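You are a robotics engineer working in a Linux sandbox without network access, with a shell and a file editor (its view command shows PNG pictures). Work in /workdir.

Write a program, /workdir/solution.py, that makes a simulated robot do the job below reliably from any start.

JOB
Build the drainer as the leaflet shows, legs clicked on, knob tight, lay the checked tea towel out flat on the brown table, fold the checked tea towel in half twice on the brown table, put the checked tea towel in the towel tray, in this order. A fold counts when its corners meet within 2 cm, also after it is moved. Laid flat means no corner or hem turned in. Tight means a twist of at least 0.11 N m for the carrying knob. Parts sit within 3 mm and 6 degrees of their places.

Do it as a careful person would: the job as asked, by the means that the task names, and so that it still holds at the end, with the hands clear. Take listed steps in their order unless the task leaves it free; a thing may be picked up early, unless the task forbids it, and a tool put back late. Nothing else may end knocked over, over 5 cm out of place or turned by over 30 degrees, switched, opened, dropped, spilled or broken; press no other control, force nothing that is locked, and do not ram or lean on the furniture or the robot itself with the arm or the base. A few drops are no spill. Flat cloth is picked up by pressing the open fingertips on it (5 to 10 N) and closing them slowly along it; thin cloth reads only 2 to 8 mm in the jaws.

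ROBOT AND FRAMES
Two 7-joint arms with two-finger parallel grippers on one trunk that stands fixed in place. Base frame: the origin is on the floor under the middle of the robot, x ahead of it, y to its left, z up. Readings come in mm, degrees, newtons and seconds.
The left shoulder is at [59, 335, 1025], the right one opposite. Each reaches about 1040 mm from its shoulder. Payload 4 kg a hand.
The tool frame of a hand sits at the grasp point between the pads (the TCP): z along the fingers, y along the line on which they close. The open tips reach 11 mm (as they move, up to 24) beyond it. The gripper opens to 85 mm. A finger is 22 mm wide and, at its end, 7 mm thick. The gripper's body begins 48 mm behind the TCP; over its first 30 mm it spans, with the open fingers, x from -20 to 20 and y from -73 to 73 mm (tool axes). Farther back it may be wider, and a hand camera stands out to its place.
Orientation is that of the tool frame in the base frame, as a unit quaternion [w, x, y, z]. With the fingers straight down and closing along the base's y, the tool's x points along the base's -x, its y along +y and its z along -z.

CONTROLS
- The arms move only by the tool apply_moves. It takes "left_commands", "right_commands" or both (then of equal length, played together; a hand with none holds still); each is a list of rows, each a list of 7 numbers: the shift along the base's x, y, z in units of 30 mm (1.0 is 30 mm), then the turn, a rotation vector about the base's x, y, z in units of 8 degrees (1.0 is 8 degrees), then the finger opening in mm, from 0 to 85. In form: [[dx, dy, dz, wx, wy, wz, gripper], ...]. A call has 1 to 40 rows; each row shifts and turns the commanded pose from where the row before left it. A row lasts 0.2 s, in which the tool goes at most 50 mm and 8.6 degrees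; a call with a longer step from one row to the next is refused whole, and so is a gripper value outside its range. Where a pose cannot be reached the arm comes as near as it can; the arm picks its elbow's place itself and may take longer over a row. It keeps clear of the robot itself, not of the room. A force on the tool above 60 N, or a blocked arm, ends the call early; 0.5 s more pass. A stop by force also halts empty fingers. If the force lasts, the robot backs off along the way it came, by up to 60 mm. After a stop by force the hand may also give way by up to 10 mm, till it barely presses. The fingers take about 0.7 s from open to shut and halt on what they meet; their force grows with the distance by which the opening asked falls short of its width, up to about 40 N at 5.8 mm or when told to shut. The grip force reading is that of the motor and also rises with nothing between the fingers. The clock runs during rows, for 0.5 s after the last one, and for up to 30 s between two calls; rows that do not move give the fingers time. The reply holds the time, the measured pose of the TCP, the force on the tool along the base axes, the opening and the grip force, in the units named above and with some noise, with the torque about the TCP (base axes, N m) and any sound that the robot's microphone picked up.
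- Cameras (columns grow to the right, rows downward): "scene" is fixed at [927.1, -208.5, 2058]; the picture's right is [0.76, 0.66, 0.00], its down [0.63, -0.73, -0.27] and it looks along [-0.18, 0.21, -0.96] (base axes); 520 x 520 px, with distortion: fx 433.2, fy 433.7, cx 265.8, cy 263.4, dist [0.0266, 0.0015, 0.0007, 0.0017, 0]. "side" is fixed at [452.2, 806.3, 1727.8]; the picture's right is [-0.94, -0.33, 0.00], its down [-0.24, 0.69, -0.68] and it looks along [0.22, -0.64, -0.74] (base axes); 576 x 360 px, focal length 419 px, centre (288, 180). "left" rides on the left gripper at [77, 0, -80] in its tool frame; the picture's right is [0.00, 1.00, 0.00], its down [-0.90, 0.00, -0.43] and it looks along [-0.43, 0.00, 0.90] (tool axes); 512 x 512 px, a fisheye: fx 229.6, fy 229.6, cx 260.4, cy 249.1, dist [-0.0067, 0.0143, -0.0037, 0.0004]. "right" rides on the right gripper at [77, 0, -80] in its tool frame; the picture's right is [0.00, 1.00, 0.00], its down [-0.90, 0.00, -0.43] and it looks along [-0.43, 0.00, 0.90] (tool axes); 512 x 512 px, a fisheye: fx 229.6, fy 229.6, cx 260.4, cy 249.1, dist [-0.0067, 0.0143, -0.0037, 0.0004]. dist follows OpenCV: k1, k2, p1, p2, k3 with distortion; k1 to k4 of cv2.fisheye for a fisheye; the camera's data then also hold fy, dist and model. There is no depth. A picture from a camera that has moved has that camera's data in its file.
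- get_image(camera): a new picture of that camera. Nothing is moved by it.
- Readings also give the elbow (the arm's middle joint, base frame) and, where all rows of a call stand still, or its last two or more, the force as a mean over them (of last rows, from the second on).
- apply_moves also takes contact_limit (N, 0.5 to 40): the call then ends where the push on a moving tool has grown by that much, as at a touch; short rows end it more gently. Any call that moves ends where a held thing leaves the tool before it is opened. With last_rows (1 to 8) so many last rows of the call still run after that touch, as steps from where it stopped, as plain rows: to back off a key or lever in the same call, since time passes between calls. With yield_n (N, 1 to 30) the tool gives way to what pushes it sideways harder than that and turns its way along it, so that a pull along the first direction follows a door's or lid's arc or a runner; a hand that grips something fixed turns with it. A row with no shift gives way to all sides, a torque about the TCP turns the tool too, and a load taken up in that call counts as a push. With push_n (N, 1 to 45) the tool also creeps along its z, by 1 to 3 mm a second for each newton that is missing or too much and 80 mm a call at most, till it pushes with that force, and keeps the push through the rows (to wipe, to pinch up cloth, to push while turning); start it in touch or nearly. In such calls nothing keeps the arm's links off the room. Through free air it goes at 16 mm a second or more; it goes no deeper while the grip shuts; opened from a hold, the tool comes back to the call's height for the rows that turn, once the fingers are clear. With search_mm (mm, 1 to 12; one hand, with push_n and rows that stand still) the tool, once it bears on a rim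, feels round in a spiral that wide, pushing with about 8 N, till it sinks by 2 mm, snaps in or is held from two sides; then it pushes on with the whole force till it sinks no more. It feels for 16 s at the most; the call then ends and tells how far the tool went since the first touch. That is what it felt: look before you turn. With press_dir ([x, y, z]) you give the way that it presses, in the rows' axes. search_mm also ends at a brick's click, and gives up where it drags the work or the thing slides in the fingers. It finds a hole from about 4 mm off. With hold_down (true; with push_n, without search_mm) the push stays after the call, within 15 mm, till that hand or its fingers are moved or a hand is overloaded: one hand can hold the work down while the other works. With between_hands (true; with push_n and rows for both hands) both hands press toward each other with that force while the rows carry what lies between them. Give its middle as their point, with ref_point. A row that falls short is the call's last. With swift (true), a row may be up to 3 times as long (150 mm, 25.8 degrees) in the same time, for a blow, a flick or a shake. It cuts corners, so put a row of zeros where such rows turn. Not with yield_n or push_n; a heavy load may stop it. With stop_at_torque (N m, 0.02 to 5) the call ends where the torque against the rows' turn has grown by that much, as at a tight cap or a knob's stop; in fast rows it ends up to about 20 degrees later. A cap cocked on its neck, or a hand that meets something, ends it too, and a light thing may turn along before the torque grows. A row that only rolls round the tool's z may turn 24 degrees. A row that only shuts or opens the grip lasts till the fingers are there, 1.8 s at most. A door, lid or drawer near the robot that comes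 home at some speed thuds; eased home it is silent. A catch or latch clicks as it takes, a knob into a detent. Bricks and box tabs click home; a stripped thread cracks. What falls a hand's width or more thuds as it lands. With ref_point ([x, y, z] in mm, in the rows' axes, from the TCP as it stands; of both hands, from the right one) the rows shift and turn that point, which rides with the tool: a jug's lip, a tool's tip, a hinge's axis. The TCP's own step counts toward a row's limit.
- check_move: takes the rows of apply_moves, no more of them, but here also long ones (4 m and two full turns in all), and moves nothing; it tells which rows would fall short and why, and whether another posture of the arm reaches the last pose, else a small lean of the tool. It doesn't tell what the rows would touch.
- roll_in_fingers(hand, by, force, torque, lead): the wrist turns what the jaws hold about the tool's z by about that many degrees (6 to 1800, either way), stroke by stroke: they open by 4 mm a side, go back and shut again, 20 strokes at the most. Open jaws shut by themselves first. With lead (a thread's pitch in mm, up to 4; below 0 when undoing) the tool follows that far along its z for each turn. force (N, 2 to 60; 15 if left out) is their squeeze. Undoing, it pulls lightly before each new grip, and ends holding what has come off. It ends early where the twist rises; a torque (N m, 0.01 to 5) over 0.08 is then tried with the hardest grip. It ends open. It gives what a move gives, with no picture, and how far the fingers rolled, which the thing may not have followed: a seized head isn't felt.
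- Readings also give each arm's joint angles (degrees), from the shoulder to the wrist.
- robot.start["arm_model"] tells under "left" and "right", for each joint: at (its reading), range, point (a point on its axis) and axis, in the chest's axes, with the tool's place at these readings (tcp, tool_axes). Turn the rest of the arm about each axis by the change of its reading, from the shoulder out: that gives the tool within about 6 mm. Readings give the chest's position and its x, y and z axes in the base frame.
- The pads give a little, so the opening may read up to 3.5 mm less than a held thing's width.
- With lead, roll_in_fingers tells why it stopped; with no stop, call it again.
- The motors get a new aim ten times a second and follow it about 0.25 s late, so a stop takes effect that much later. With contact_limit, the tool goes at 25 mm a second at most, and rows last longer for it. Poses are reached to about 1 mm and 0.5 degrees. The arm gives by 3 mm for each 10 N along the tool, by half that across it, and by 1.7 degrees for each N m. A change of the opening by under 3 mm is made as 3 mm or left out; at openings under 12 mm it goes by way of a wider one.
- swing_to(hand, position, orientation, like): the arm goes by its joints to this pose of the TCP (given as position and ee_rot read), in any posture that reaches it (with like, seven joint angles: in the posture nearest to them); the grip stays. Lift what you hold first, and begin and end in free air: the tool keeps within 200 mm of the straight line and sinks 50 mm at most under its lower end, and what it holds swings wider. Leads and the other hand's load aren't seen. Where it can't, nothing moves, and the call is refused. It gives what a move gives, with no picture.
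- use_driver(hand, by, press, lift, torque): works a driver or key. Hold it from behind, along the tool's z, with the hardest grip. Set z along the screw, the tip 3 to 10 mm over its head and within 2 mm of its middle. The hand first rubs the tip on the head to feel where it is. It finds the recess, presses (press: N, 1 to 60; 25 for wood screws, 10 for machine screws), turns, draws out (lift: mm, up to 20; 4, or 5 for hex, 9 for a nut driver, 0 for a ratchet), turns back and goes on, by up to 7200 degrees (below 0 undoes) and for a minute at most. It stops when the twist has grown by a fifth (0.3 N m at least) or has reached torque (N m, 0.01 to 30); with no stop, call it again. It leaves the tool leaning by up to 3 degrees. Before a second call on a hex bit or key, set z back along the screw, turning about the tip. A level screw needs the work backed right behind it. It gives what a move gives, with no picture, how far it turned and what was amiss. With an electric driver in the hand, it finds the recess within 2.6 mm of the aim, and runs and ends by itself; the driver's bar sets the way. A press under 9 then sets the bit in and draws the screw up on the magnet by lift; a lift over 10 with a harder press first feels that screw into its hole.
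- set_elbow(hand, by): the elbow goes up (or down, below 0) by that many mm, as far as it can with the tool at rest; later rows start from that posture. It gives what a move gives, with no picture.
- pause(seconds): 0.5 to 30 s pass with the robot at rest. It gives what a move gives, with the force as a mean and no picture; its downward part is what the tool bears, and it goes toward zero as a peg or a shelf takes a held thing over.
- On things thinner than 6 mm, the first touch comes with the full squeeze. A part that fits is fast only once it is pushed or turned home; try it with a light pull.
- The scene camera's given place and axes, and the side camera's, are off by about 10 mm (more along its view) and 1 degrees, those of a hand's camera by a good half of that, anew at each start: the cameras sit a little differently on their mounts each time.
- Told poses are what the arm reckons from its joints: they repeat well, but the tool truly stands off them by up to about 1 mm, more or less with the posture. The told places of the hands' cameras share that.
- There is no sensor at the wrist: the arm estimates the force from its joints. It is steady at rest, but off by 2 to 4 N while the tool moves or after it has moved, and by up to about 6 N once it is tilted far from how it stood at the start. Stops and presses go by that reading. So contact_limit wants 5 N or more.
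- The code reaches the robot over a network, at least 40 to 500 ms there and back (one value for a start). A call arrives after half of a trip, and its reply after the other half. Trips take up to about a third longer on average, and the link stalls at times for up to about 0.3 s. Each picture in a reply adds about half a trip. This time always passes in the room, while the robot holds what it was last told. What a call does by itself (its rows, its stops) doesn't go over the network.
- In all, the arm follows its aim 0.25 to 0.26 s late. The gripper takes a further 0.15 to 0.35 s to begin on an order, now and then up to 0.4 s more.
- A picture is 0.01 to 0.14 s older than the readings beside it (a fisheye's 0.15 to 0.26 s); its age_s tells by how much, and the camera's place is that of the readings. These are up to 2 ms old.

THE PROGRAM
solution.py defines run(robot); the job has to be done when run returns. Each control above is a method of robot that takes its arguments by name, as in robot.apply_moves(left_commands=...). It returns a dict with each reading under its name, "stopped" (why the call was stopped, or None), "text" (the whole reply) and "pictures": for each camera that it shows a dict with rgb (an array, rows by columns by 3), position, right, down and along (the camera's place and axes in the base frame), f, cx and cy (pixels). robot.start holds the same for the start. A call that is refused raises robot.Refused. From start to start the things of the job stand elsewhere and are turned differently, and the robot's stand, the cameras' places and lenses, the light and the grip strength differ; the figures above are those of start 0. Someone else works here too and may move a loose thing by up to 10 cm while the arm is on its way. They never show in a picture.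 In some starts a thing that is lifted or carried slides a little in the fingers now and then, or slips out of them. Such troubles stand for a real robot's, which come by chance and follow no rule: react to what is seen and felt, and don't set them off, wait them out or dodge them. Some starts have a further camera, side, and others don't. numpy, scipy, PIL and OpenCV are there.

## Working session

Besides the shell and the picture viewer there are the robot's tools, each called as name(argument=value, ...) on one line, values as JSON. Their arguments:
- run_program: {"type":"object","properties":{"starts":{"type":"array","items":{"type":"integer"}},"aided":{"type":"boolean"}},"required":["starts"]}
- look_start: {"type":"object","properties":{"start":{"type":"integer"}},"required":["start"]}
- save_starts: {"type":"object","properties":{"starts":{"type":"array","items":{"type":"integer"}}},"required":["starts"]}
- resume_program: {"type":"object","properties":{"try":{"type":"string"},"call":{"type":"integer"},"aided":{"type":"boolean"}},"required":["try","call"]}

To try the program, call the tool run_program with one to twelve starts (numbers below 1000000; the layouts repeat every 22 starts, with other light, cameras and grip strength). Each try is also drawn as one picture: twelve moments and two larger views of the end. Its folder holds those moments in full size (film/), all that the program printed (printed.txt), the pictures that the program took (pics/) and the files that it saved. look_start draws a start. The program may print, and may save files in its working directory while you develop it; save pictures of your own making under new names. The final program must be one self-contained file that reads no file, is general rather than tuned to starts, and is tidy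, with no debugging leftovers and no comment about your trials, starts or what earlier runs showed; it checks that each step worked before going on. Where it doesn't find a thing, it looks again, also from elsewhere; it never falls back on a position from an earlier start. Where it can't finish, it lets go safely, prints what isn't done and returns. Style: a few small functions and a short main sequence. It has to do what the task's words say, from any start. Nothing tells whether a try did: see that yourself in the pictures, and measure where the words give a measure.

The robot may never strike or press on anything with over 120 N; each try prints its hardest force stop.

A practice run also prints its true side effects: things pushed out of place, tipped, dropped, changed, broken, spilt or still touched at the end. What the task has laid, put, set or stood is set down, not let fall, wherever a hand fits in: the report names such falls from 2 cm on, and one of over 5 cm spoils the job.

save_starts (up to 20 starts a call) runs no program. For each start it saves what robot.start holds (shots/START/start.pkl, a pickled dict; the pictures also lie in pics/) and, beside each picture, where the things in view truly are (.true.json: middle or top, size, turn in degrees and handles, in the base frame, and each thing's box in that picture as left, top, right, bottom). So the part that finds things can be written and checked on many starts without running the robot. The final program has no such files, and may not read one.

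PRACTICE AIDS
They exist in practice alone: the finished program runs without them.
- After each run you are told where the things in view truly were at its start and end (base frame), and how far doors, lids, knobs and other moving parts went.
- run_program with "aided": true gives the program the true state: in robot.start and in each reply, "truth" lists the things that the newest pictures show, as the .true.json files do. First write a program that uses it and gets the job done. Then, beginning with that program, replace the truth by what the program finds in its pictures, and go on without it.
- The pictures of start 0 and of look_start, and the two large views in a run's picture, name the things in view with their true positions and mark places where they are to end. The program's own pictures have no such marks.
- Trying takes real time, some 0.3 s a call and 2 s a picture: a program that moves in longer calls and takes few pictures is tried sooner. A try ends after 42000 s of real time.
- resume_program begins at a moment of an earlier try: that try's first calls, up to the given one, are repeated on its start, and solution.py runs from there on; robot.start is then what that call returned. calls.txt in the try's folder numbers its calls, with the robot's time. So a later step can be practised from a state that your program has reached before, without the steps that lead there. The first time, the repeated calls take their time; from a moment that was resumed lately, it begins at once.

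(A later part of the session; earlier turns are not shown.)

run_program(starts=[1,2,3,5,6,13,10,11,15,16], aided=true)

```text
start 1: the program ran to its end; ended at 141 s after 51 calls; force stops 0; side effects: cd leg on the floor; cd cup on the floor; cd leg on the floor; cd cup on the floor; cd leg on the floor; cd cup on the floor; picture: runs/009_start1/film.png
truly, at the start (base frame, mm): drainer base middle [622.0, 393.0, 754.0], turned -91.0 degrees; hole plate middle [807.0, 372.0, 755.0], turned -90.0 degrees; cutlery cup middle [752.0, 180.0, 789.0], turned -85.0 degrees; cutlery cup middle [640.0, 173.0, 789.0], turned -123.0 degrees; cutlery cup middle [665.0, 57.0, 789.0], turned -62.0 degrees; cutlery cup middle [656.0, -100.0, 789.0], turned -93.0 degrees; marker ring middle [584.0, -109.0, 744.0], turned -90.0 degrees; drainer leg middle [557.0, 236.0, 773.0], turned -95.0 degrees; drainer leg middle [523.0, 221.0, 773.0], turned -88.0 degrees; drainer leg middle [634.0, 268.0, 773.0], turned -105.0 degrees; drainer leg middle [660.0, -17.0, 773.0], turned -55.0 degrees; carrying knob middle [597.0, 55.0, 773.0], turned -92.0 degrees; checked tea towel middle [820.0, -42.0, 759.0], its own corners [[788.0, -34.0, 741.0], [814.0, -189.0, 741.0], [760.0, 1.0, 767.0], [782.0, 147.0, 746.0]], 17% lying open; brown table top [810.0, -10.0, 740.0], turned -90.0 degrees; towel tray top [695.0, -420.0, 744.0], turned -90.0 degrees
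truly, at the end (base frame, mm): drainer base middle [622.0, 393.0, 754.0], turned -91.0 degrees; hole plate middle [622.0, 393.0, 771.0], turned -91.0 degrees; cutlery cup middle [468.0, 536.0, 26.0], turned 8.0 degrees; cutlery cup middle [524.0, -511.0, 26.0], turned -49.0 degrees; drainer leg middle [377.0, 146.0, 8.0], turned 163.0 degrees; drainer leg middle [431.0, 320.0, 8.0], turned 164.0 degrees; drainer leg middle [345.0, 19.0, 8.0], turned 174.0 degrees; drainer leg middle [414.0, -106.0, 33.0], turned -13.0 degrees; carrying knob middle [74.0, 422.0, 13.0], turned -129.0 degrees; checked tea towel middle [650.0, -320.0, 770.0], its own corners [[719.0, -256.0, 741.0], [832.0, -389.0, 745.0], [519.0, -311.0, 784.0], [613.0, -221.0, 741.0]], 21% lying open; brown table top [810.0, -10.0, 740.0], turned -90.0 degrees; towel tray top [684.0, -420.0, 744.0], turned -87.0 degrees; towel tray middle [684.0, -420.0, 755.0], turned -87.0 degrees

start 2: the program ran to its end; ended at 143 s after 52 calls; force stops 0; side effects: cd leg on the floor; cd cup on the floor; cd leg on the floor; cd cup on the floor; cd leg on the floor; cd cup on the floor; picture: runs/009_start2/film.png
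truly, at the start (base frame, mm): drainer base middle [617.0, 394.0, 754.0], turned -93.0 degrees; hole plate middle [809.0, 345.0, 755.0], turned -97.0 degrees; cutlery cup middle [647.0, 204.0, 789.0], turned -64.0 degrees; cutlery cup middle [723.0, 116.0, 789.0], turned -85.0 degrees; cutlery cup middle [641.0, 85.0, 789.0], turned -87.0 degrees; cutlery cup middle [682.0, -132.0, 789.0], turned -86.0 degrees; marker ring middle [535.0, 45.0, 744.0], turned -74.0 degrees; drainer leg middle [534.0, 238.0, 773.0], turned -78.0 degrees; drainer leg middle [579.0, 164.0, 773.0], turned -55.0 degrees; drainer leg middle [536.0, 123.0, 773.0], turned -66.0 degrees; drainer leg middle [609.0, -37.0, 773.0], turned -59.0 degrees; carrying knob middle [651.0, 14.0, 773.0], turned -84.0 degrees; checked tea towel middle [820.0, -42.0, 759.0], its own corners [[788.0, -34.0, 741.0], [814.0, -189.0, 741.0], [760.0, 1.0, 767.0], [782.0, 147.0, 746.0]], 17% lying open; brown table top [810.0, -10.0, 740.0], turned -90.0 degrees; towel tray top [695.0, -420.0, 744.0], turned -90.0 degrees; towel tray middle [695.0, -420.0, 755.0], turned -90.0 degrees
truly, at the end (base frame, mm): drainer base middle [617.0, 394.0, 754.0], turned -93.0 degrees; hole plate middle [617.0, 394.0, 771.0], turned -93.0 degrees; cutlery cup middle [452.0, 1.0, 26.0], turned 79.0 degrees; cutlery cup middle [371.0, -92.0, 26.0], turned -20.0 degrees; cutlery cup middle [187.0, -27.0, 95.0], turned -87.0 degrees; drainer leg middle [393.0, 50.0, 8.0], turned -109.0 degrees; drainer leg middle [503.0, -249.0, 8.0], turned -158.0 degrees; carrying knob middle [355.0, 389.0, 13.0], turned -23.0 degrees; checked tea towel middle [659.0, -323.0, 767.0], its own corners [[781.0, -283.0, 768.0], [834.0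, -392.0, 759.0], [529.0, -290.0, 752.0], [651.0, -240.0, 741.0]], 22% lying open; brown table top [810.0, -10.0, 740.0], turned -90.0 degrees; towel tray top [684.0, -420.0, 744.0], turned -87.0 degrees; towel tray middle [684.0, -420.0, 755.0], turned -87.0 degrees

start 3: the program ran to its end; ended at 131 s after 53 calls; force stops 0; side effects: cd cup on the floor; cd leg on the floor; cd cup on the floor; cd leg on the floor; cd cup on the floor; cd leg on the floor; picture: runs/009_start3/film.png
truly, at the start (base frame, mm): drainer base middle [618.0, 369.0, 754.0], turned -92.0 degrees; hole plate middle [809.0, 372.0, 755.0], turned -88.0 degrees; cutlery cup middle [679.0, 214.0, 789.0], turned -74.0 degrees; cutlery cup middle [707.0, 41.0, 789.0], turned -75.0 degrees; cutlery cup middle [699.0, -43.0, 789.0], turned -92.0 degrees; cutlery cup middle [705.0, -135.0, 789.0], turned -71.0 degrees; marker ring middle [557.0, -126.0, 744.0], turned -111.0 degrees; drainer leg middle [543.0, 226.0, 773.0], turned -117.0 degrees; drainer leg middle [592.0, 142.0, 773.0], turned -73.0 degrees; drainer leg middle [561.0, 179.0, 773.0], turned -89.0 degrees; drainer leg middle [678.0, 121.0, 773.0], turned -54.0 degrees; carrying knob middle [559.0, 5.0, 773.0], turned -57.0 degrees; checked tea towel middle [820.0, -42.0, 759.0], its own corners [[788.0, -34.0, 741.0], [814.0, -189.0, 741.0], [760.0, 1.0, 767.0], [782.0, 147.0, 746.0]], 17% lying open; brown table top [810.0, -10.0, 740.0], turned -90.0 degrees; towel tray top [695.0, -420.0, 744.0], turned -90.0 degrees; towel tray middle [695.0, -420.0, 755.0], turned -90.0 degrees
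truly, at the end (base frame, mm): drainer base middle [618.0, 369.0, 754.0], turned -92.0 degrees; hole plate middle [618.0, 369.0, 771.0], turned -91.0 degrees; cutlery cup middle [383.0, -287.0, 26.0], turned -7.0 degrees; cutlery cup middle [6.0, -306.0, 26.0], turned -64.0 degrees; marker ring middle [413.0, -102.0, 15.0], turned -108.0 degrees; drainer leg middle [221.0, 60.0, 54.0], turned -51.0 degrees; drainer leg middle [467.0, 72.0, 8.0], turned -177.0 degrees; carrying knob middle [379.0, -102.0, 13.0], turned -58.0 degrees; checked tea towel middle [766.0, 224.0, 756.0], its own corners [[815.0, 270.0, 741.0], [807.0, 147.0, 741.0], [800.0, 264.0, 741.0], [512.0, 303.0, 752.0]], 28% lying open; brown table top [810.0, -10.0, 740.0], turned -90.0 degrees; towel tray top [656.0, -397.0, 744.0], turned -91.0 degrees; towel tray middle [656.0, -397.0, 755.0], turned -91.0 degrees

start 5: the program ran to its end; ended at 140 s after 53 calls; force stops 0; side effects: cd leg on the floor; cd cup on the floor; cd leg on the floor; cd cup on the floor; cd leg on the floor; cd cup on the floor; picture: runs/009_start5/film.png
truly, at the start (base frame, mm): drainer base middle [610.0, 387.0, 754.0], turned -101.0 degrees; hole plate middle [807.0, 385.0, 755.0], turned -93.0 degrees; cutlery cup middle [712.0, 79.0, 789.0], turned -99.0 degrees; cutlery cup middle [621.0, 170.0, 789.0], turned -109.0 degrees; cutlery cup middle [616.0, 25.0, 789.0], turned -99.0 degrees; cutlery cup middle [714.0, -106.0, 789.0], turned -122.0 degrees; marker ring middle [601.0, -87.0, 744.0], turned -73.0 degrees; drainer leg middle [677.0, 246.0, 773.0], turned -55.0 degrees; drainer leg middle [545.0, 202.0, 773.0], turned -123.0 degrees; drainer leg middle [544.0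, 149.0, 773.0], turned -107.0 degrees; drainer leg middle [524.0, 70.0, 773.0], turned -101.0 degrees; carrying knob middle [541.0, 10.0, 773.0], turned -81.0 degrees; checked tea towel middle [820.0, -42.0, 759.0], its own corners [[788.0, -34.0, 741.0], [814.0, -189.0, 741.0], [760.0, 1.0, 767.0], [782.0, 147.0, 746.0]], 17% lying open; brown table top [810.0, -10.0, 740.0], turned -90.0 degrees; towel tray top [695.0, -420.0, 744.0], turned -90.0 degrees; towel tray middle [695.0, -420.0, 755.0], turned -90.0 degrees
truly, at the end (base frame, mm): drainer base middle [610.0, 387.0, 754.0], turned -101.0 degrees; hole plate middle [609.0, 387.0, 771.0], turned -101.0 degrees; cutlery cup middle [275.0, 90.0, 26.0], turned 57.0 degrees; cutlery cup middle [439.0, 616.0, 26.0], turned -95.0 degrees; cutlery cup middle [550.0, -806.0, 26.0], turned -169.0 degrees; drainer leg middle [263.0, 154.0, 8.0], turned 78.0 degrees; drainer leg middle [393.0, 175.0, 8.0], turned -6.0 degrees; drainer leg middle [370.0, -3.0, 8.0], turned 146.0 degrees; drainer leg middle [371.0, 47.0, 8.0], turned -50.0 degrees; checked tea towel middle [648.0, -312.0, 767.0], its own corners [[773.0, -311.0, 787.0], [827.0, -372.0, 776.0], [521.0, -272.0, 778.0], [617.0, -192.0, 750.0]], 21% lying open; brown table top [810.0, -10.0, 740.0], turned -90.0 degrees; towel tray top [662.0, -414.0, 744.0], turned -90.0 degrees; towel tray middle [662.0, -414.0, 755.0], turned -90.0 degrees

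start 6: the program ran to its end; ended at 143 s after 51 calls; force stops 0; side effects: cd leg on the floor; cd cup on the floor; cd leg on the floor; cd cup on the floor; cd leg on the floor; cd cup on the floor; picture: runs/009_start6/film.png
truly, at the start (base frame, mm): drainer base middle [621.0, 420.0, 754.0], turned -91.0 degrees; hole plate middle [811.0, 383.0, 755.0], turned -96.0 degrees; cutlery cup middle [623.0, 234.0, 789.0], turned -100.0 degrees; cutlery cup middle [720.0, 96.0, 789.0], turned -86.0 degrees; cutlery cup middle [659.0, 21.0, 789.0], turned -87.0 degrees; cutlery cup middle [656.0, -65.0, 789.0], turned -70.0 degrees; marker ring middle [648.0, -171.0, 744.0], turned -124.0 degrees; drainer leg middle [552.0, 275.0, 773.0], turned -107.0 degrees; drainer leg middle [624.0, 291.0, 773.0], turned -117.0 degrees; drainer leg middle [557.0, 232.0, 773.0], turned -80.0 degrees; drainer leg middle [616.0, 141.0, 773.0], turned -104.0 degrees; carrying knob middle [623.0, 81.0, 773.0], turned -96.0 degrees; checked tea towel middle [820.0, -42.0, 759.0], its own corners [[788.0, -34.0, 741.0], [814.0, -189.0, 741.0], [760.0, 1.0, 767.0], [782.0, 147.0, 746.0]], 17% lying open; brown table top [810.0, -10.0, 740.0], turned -90.0 degrees; towel tray top [695.0, -420.0, 744.0], turned -90.0 degrees; towel tray middle [695.0, -420.0, 755.0], turned -90.0 degrees
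truly, at the end (base frame, mm): drainer base middle [621.0, 420.0, 754.0], turned -91.0 degrees; hole plate middle [622.0, 421.0, 771.0], turned -91.0 degrees; cutlery cup middle [356.0, 218.0, 26.0], turned -114.0 degrees; cutlery cup middle [290.0, -268.0, 26.0], turned -47.0 degrees; marker ring middle [353.0, -175.0, 4.0], turned -49.0 degrees; drainer leg middle [263.0, 132.0, 8.0], turned 170.0 degrees; drainer leg middle [289.0, -113.0, 8.0], turned 174.0 degrees; carrying knob middle [438.0, 123.0, 13.0], turned -50.0 degrees; checked tea towel middle [652.0, -340.0, 766.0], its own corners [[736.0, -384.0, 777.0], [817.0, -395.0, 745.0], [516.0, -286.0, 771.0], [696.0, -248.0, 750.0]], 20% lying open; brown table top [810.0, -10.0, 740.0], turned -90.0 degrees; towel tray top [669.0, -416.0, 744.0], turned -88.0 degrees; towel tray middle [669.0, -416.0, 755.0], turned -88.0 degrees

start 13: the program crashed; ended at 144 s after 57 calls; force stops 0; side effects: cd leg on the floor; cd leg on the floor; cd cup on the floor; cd leg on the floor; cd leg on the floor; cd cup on the floor; picture: runs/009_start13/film.png
truly, at the start (base frame, mm): drainer base middle [627.0, 373.0, 754.0], turned -88.0 degrees; hole plate middle [812.0, 411.0, 755.0], turned -88.0 degrees; cutlery cup middle [665.0, 212.0, 789.0], turned -103.0 degrees; cutlery cup middle [706.0, 61.0, 789.0], turned -90.0 degrees; cutlery cup middle [641.0, 129.0, 789.0], turned -89.0 degrees; cutlery cup middle [641.0, -75.0, 789.0], turned -112.0 degrees; marker ring middle [627.0, -177.0, 744.0], turned -88.0 degrees; drainer leg middle [589.0, 203.0, 773.0], turned -67.0 degrees; drainer leg middle [535.0, 244.0, 773.0], turned -79.0 degrees; drainer leg middle [602.0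, 256.0, 773.0], turned -75.0 degrees; drainer leg middle [681.0, -2.0, 773.0], turned -75.0 degrees; carrying knob middle [561.0, 27.0, 773.0], turned -101.0 degrees; checked tea towel middle [820.0, -42.0, 759.0], its own corners [[788.0, -34.0, 741.0], [814.0, -189.0, 741.0], [760.0, 1.0, 767.0], [782.0, 147.0, 746.0]], 17% lying open; brown table top [810.0, -10.0, 740.0], turned -90.0 degrees; towel tray top [695.0, -420.0, 744.0], turned -90.0 degrees; towel tray middle [695.0, -420.0, 755.0], turned -90.0 degrees
truly, at the end (base frame, mm): 
Traceback (most recent call last):
  File "solution.py", line 258, in run
    sides = [np.linalg.norm(C[i] - C[i - 1]) for i in range(4)]; log('sides', np.array(sides))
                            ~^^^
TypeError: 'NoneType' object is not subscriptable

start 10: the program ran to its end; ended at 179 s after 66 calls; force stops 0; side effects: cd leg on the floor; cd cup on the floor; cd leg on the floor; cd cup on the floor; cd leg on the floor; cd cup on the floor; picture: runs/009_start10/film.png
truly, at the start (base frame, mm): drainer base middle [613.0, 371.0, 754.0], turned -85.0 degrees; hole plate middle [823.0, 326.0, 755.0], turned -82.0 degrees; cutlery cup middle [636.0, 225.0, 789.0], turned -68.0 degrees; cutlery cup middle [722.0, 146.0, 789.0], turned -64.0 degrees; cutlery cup middle [703.0, -31.0, 789.0], turned -88.0 degrees; cutlery cup middle [693.0, 50.0, 789.0], turned -116.0 degrees; marker ring middle [602.0, -139.0, 744.0], turned -71.0 degrees; drainer leg middle [535.0, 222.0, 773.0], turned -96.0 degrees; drainer leg middle [659.0, 122.0, 773.0], turned -119.0 degrees; drainer leg middle [572.0, 253.0, 773.0], turned -85.0 degrees; drainer leg middle [580.0, 90.0, 773.0], turned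 -78.0 degrees; carrying knob middle [613.0, -30.0, 773.0], turned -82.0 degrees; checked tea towel middle [820.0, -42.0, 759.0], its own corners [[788.0, -34.0, 741.0], [814.0, -189.0, 741.0], [760.0, 1.0, 767.0], [782.0, 147.0, 746.0]], 17% lying open; brown table top [810.0, -10.0, 740.0], turned -90.0 degrees; towel tray top [695.0, -420.0, 744.0], turned -90.0 degrees; towel tray middle [695.0, -420.0, 755.0], turned -90.0 degrees
truly, at the end (base frame, mm): drainer base middle [613.0, 371.0, 754.0], turned -85.0 degrees; hole plate middle [613.0, 371.0, 771.0], turned -85.0 degrees; cutlery cup middle [523.0, 244.0, 26.0], turned -80.0 degrees; cutlery cup middle [425.0, 6.0, 26.0], turned -2.0 degrees; cutlery cup middle [279.0, 315.0, 26.0], turned -146.0 degrees; drainer leg middle [421.0, 215.0, 33.0], turned -60.0 degrees; drainer leg middle [210.0, -339.0, 8.0], turned 87.0 degrees; drainer leg middle [378.0, 523.0, 33.0], turned -118.0 degrees; drainer leg middle [419.0, 106.0, 8.0], turned -173.0 degrees; checked tea towel middle [650.0, -59.0, 743.0], its own corners [[567.0, 195.0, 755.0], [558.0, -271.0, 755.0], [794.0, -297.0, 759.0], [856.0, 174.0, 741.0]], 79% lying open; brown table top [810.0, -10.0, 740.0], turned -90.0 degrees; towel tray top [695.0, -420.0, 744.0], turned -90.0 degrees; towel tray middle [695.0, -420.0, 755.0], turned -90.0 degrees

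start 11: the program ran to its end; ended at 155 s after 64 calls; force stops 0; side effects: cd leg on the floor; cd cup on the floor; cd leg on the floor; cd cup on the floor; cd leg on the floor; cd cup on the floor; picture: runs/009_start11/film.png
truly, at the start (base frame, mm): drainer base middle [612.0, 368.0, 754.0], turned -81.0 degrees; hole plate middle [818.0, 341.0, 755.0], turned -84.0 degrees; cutlery cup middle [720.0, 170.0, 789.0], turned -75.0 degrees; cutlery cup middle [627.0, 128.0, 789.0], turned -72.0 degrees; cutlery cup middle [728.0, 85.0, 789.0], turned -84.0 degrees; cutlery cup middle [653.0, -91.0, 789.0], turned -52.0 degrees; marker ring middle [562.0, -62.0, 744.0], turned -89.0 degrees; drainer leg middle [618.0, 228.0, 773.0], turned -72.0 degrees; drainer leg middle [536.0, 220.0, 773.0], turned -54.0 degrees; drainer leg middle [592.0, 187.0, 773.0], turned -107.0 degrees; drainer leg middle [526.0, 143.0, 773.0], turned -92.0 degrees; carrying knob middle [558.0, 27.0, 773.0], turned -78.0 degrees; checked tea towel middle [820.0, -42.0, 759.0], its own corners [[788.0, -34.0, 741.0], [814.0, -189.0, 741.0], [760.0, 1.0, 767.0], [782.0, 147.0, 746.0]], 17% lying open; brown table top [810.0, -10.0, 740.0], turned -90.0 degrees; towel tray top [695.0, -420.0, 744.0], turned -90.0 degrees; towel tray middle [695.0, -420.0, 755.0], turned -90.0 degrees
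truly, at the end (base frame, mm): drainer base middle [612.0, 368.0, 754.0], turned -81.0 degrees; hole plate middle [612.0, 368.0, 771.0], turned -81.0 degrees; cutlery cup middle [121.0, 253.0, 26.0], turned -134.0 degrees; cutlery cup middle [483.0, -198.0, 26.0], turned -148.0 degrees; marker ring middle [406.0, -200.0, 4.0], turned 114.0 degrees; drainer leg middle [394.0, 234.0, 8.0], turned 149.0 degrees; drainer leg middle [514.0, 185.0, 8.0], turned -12.0 degrees; drainer leg middle [299.0, 104.0, 8.0], turned -22.0 degrees; drainer leg middle [307.0, -33.0, 8.0], turned -33.0 degrees; carrying knob middle [272.0, 11.0, 13.0], turned -68.0 degrees; checked tea towel middle [610.0, -56.0, 745.0], its own corners [[831.0, 141.0, 741.0], [667.0, -251.0, 741.0], [548.0, -199.0, 741.0], [536.0, 218.0, 744.0]], 69% lying open; brown table top [810.0, -10.0, 740.0], turned -90.0 degrees; towel tray top [655.0, -415.0, 744.0], turned -87.0 degrees; towel tray middle [655.0, -415.0, 755.0], turned -87.0 degrees

start 15: the program ran to its end; ended at 155 s after 66 calls; force stops 0; side effects: cd leg on the floor; cd cup on the floor; cd leg on the floor; cd cup on the floor; cd leg on the floor; cd cup on the floor; picture: runs/009_start15/film.png
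truly, at the start (base frame, mm): drainer base middle [622.0, 400.0, 754.0], turned -83.0 degrees; hole plate middle [812.0, 355.0, 755.0], turned -89.0 degrees; cutlery cup middle [753.0, 220.0, 789.0], turned -86.0 degrees; cutlery cup middle [673.0, 115.0, 789.0], turned -123.0 degrees; cutlery cup middle [675.0, 31.0, 789.0], turned -109.0 degrees; cutlery cup middle [716.0, -141.0, 789.0], turned -71.0 degrees; marker ring middle [565.0, -116.0, 744.0], turned -69.0 degrees; drainer leg middle [662.0, 246.0, 773.0], turned -60.0 degrees; drainer leg middle [607.0, 260.0, 773.0], turned -106.0 degrees; drainer leg middle [605.0, 80.0, 773.0], turned -72.0 degrees; drainer leg middle [615.0, -20.0, 773.0], turned -66.0 degrees; carrying knob middle [634.0, -72.0, 773.0], turned -110.0 degrees; checked tea towel middle [820.0, -42.0, 759.0], its own corners [[788.0, -34.0, 741.0], [814.0, -189.0, 741.0], [760.0, 1.0, 767.0], [782.0, 147.0, 746.0]], 17% lying open; brown table top [810.0, -10.0, 740.0], turned -90.0 degrees; towel tray top [695.0, -420.0, 744.0], turned -90.0 degrees
truly, at the end (base frame, mm): drainer base middle [622.0, 400.0, 754.0], turned -83.0 degrees; hole plate middle [622.0, 400.0, 771.0], turned -83.0 degrees; cutlery cup middle [222.0, -181.0, 26.0], turned -27.0 degrees; cutlery cup middle [509.0, 325.0, 26.0], turned 23.0 degrees; cutlery cup middle [524.0, 131.0, 26.0], turned -51.0 degrees; drainer leg middle [368.0, 90.0, 8.0], turned -33.0 degrees; drainer leg middle [380.0, 153.0, 8.0], turned -78.0 degrees; drainer leg middle [395.0, -27.0, 8.0], turned 122.0 degrees; carrying knob middle [343.0, -169.0, 13.0], turned -174.0 degrees; checked tea towel middle [650.0, -87.0, 744.0], its own corners [[563.0, 185.0, 741.0], [634.0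, -237.0, 749.0], [786.0, -279.0, 745.0], [866.0, 114.0, 741.0]], 68% lying open; brown table top [810.0, -10.0, 740.0], turned -90.0 degrees; towel tray top [695.0, -420.0, 744.0], turned -90.0 degrees; towel tray middle [695.0, -420.0, 755.0], turned -90.0 degrees

start 16: the program ran to its end; ended at 150 s after 66 calls; force stops 0; side effects: cd leg on the floor; cd cup on the floor; cd leg on the floor; cd cup on the floor; cd leg on the floor; cd cup on the floor; picture: runs/009_start16/film.png
truly, at the start (base frame, mm): drainer base middle [618.0, 418.0, 754.0], turned -100.0 degrees; hole plate middle [812.0, 379.0, 755.0], turned -93.0 degrees; cutlery cup middle [708.0, 165.0, 789.0], turned -66.0 degrees; cutlery cup middle [624.0, 180.0, 789.0], turned -95.0 degrees; cutlery cup middle [624.0, 37.0, 789.0], turned -106.0 degrees; cutlery cup middle [652.0, -111.0, 789.0], turned -68.0 degrees; marker ring middle [553.0, -57.0, 744.0], turned -89.0 degrees; drainer leg middle [594.0, 123.0, 773.0], turned -83.0 degrees; drainer leg middle [590.0, 245.0, 773.0], turned -76.0 degrees; drainer leg middle [523.0, 144.0, 773.0], turned -80.0 degrees; drainer leg middle [532.0, 74.0, 773.0], turned -98.0 degrees; carrying knob middle [558.0, 16.0, 773.0], turned -76.0 degrees; checked tea towel middle [820.0, -42.0, 759.0], its own corners [[788.0, -34.0, 741.0], [814.0, -189.0, 741.0], [760.0, 1.0, 767.0], [782.0, 147.0, 746.0]], 17% lying open; brown table top [810.0, -10.0, 740.0], turned -90.0 degrees; towel tray top [695.0, -420.0, 744.0], turned -90.0 degrees; towel tray middle [695.0, -420.0, 755.0], turned -90.0 degrees
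truly, at the end (base frame, mm): drainer base middle [618.0, 418.0, 754.0], turned -100.0 degrees; hole plate middle [619.0, 418.0, 771.0], turned -100.0 degrees; cutlery cup middle [385.0, 49.0, 25.0], turned -120.0 degrees; cutlery cup middle [281.0, 536.0, 26.0], turned 79.0 degrees; cutlery cup middle [684.0, 510.0, 26.0], turned -68.0 degrees; cutlery cup middle [79.0, -636.0, 26.0], turned -34.0 degrees; marker ring middle [425.0, -104.0, 4.0], turned -84.0 degrees; drainer leg middle [253.0, 185.0, 8.0], turned 24.0 degrees; drainer leg middle [334.0, 75.0, 10.0], turned -92.0 degrees; checked tea towel middle [640.0, -71.0, 745.0], its own corners [[559.0, 180.0, 742.0], [555.0, -174.0, 742.0], [757.0, -247.0, 750.0], [814.0, 155.0, 741.0]], 66% lying open; brown table top [810.0, -10.0, 740.0], turned -90.0 degrees; towel tray top [695.0, -420.0, 744.0], turned -90.0 degrees; towel tray middle [695.0, -420.0, 755.0], turned -90.0 degrees
```

```bash
cd /workdir; cut -c1-200 runs/009_start1/log.txt
```

```text
cleared 91.8 []
(0, 30, 28, 16, 'fn', 28, 28, 0, 0.8, 'x')
o0 t 95.0 [[788.0, -34.0, 741.0], [814.0, -189.0, 741.0], [760.0, 1.0, 767.0], [782.0, 147.0, 746.0]] open 0.2 top 797.0 
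c2 down r t 98.4 [778.0, -27.3, 771.3, -170.3, 25.2, -0.1] F [0.4, 1.6, 4.0] w 30.4 0.1 j7 10.4  
c2 pinch r t 107.1 [778.5, -27.6, 770.0, -170.2, 25.4, -0.1] F [-0.7, 2.6, 7.2] w 4.6 8.3 j7 10.7  
c2 up r t 109.6 [777.6, -196.1, 893.2, -170.1, 24.9, 0.1] F [1.5, 1.9, -0.7] w 4.2 7.8 j7 28.6  
c3 down l t 113.0 [791.7, 118.2, 769.3, 164.7, 24.7, 0.1] F [-0.1, 0.8, 0.6] w 29.6 0.1 j7 34.6  
c3 pinch l t 116.1 [793.5, 119.2, 766.1, 165.2, 25.1, 0.2] F [1.3, 1.7, 6.5] w 0.0 35.3 j7 34.7  
up l t 119.5 [765.9, 149.4, 1168.9, 179.2, 44.7, -0.5] F [0.3, 0.1, 0.1] w 0.0 35.6 j7 10.7  
up r t 119.5 [767.1, -191.8, 1174.7, -180.0, 45.0, 0.0] F [0.3, 3.3, -1.6] w 4.2 7.6 j7 9.9  
stretch l t 124.8 [765.5, 258.9, 1168.8, 179.3, 44.7, -0.4] F [0.3, -2.2, 0.9] w 0.0 35.2 j7 24.6  
stretch r t 124.8 [766.8, -302.0, 1174.7, -180.0, 45.0, 0.0] F [1.2, 4.2, -1.4] w 4.2 7.5 j7 23.9  
hang t 128.2 [[977.0, -281.0, 917.0], [963.0, -361.0, 847.0], [913.0, -288.0, 1126.0], [870.0, -285.0, 994.0]] open 0.1 top 1180.0 
laid l t 134.8 [540.4, 246.7, 770.9, 180.2, 25.1, -0.1] F [-0.2, -0.9, 1.0] w 0.0 35.2 j7 87.9  
laid r t 134.8 [550.6, -303.4, 795.3, -180.3, 27.7, -1.1] F [6.6, 4.8, 43.7] w 4.6 8.9 j7 107.3  
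laid t 134.8 [[728.0, -253.0, 741.0], [831.0, -421.0, 745.0], [550.0, -279.0, 764.0], [616.0, -228.0, 741.0]] open 0.2 top 825.0 
o2 t 140.4 [[719.0, -256.0, 741.0], [832.0, -389.0, 745.0], [519.0, -311.0, 784.0], [613.0, -221.0, 741.0]] open 0.2 top 830.0 
sides [111.6, 174.6, 324.9, 137.1]
```

```bash
cd /workdir; ls; ls src dev runs
```

```text
dev
pics
runs
scratch
shots
solution.py
src
start0
t.py
tmp_m.py
v
dev:
base0.py
cam.py
dbg.py
exp1.py
fake.py
mont.py

runs:
003_start0
004_start0
005_start0
006_start0
007_start0
008_start1
008_start2
008_start3
008_start4
008_start5
008_start6
009_start1
009_start10
009_start11
009_start13
009_start15
009_start16
009_start2
009_start3
009_start5
009_start6

src:
a_head.py
b_motion.py
```

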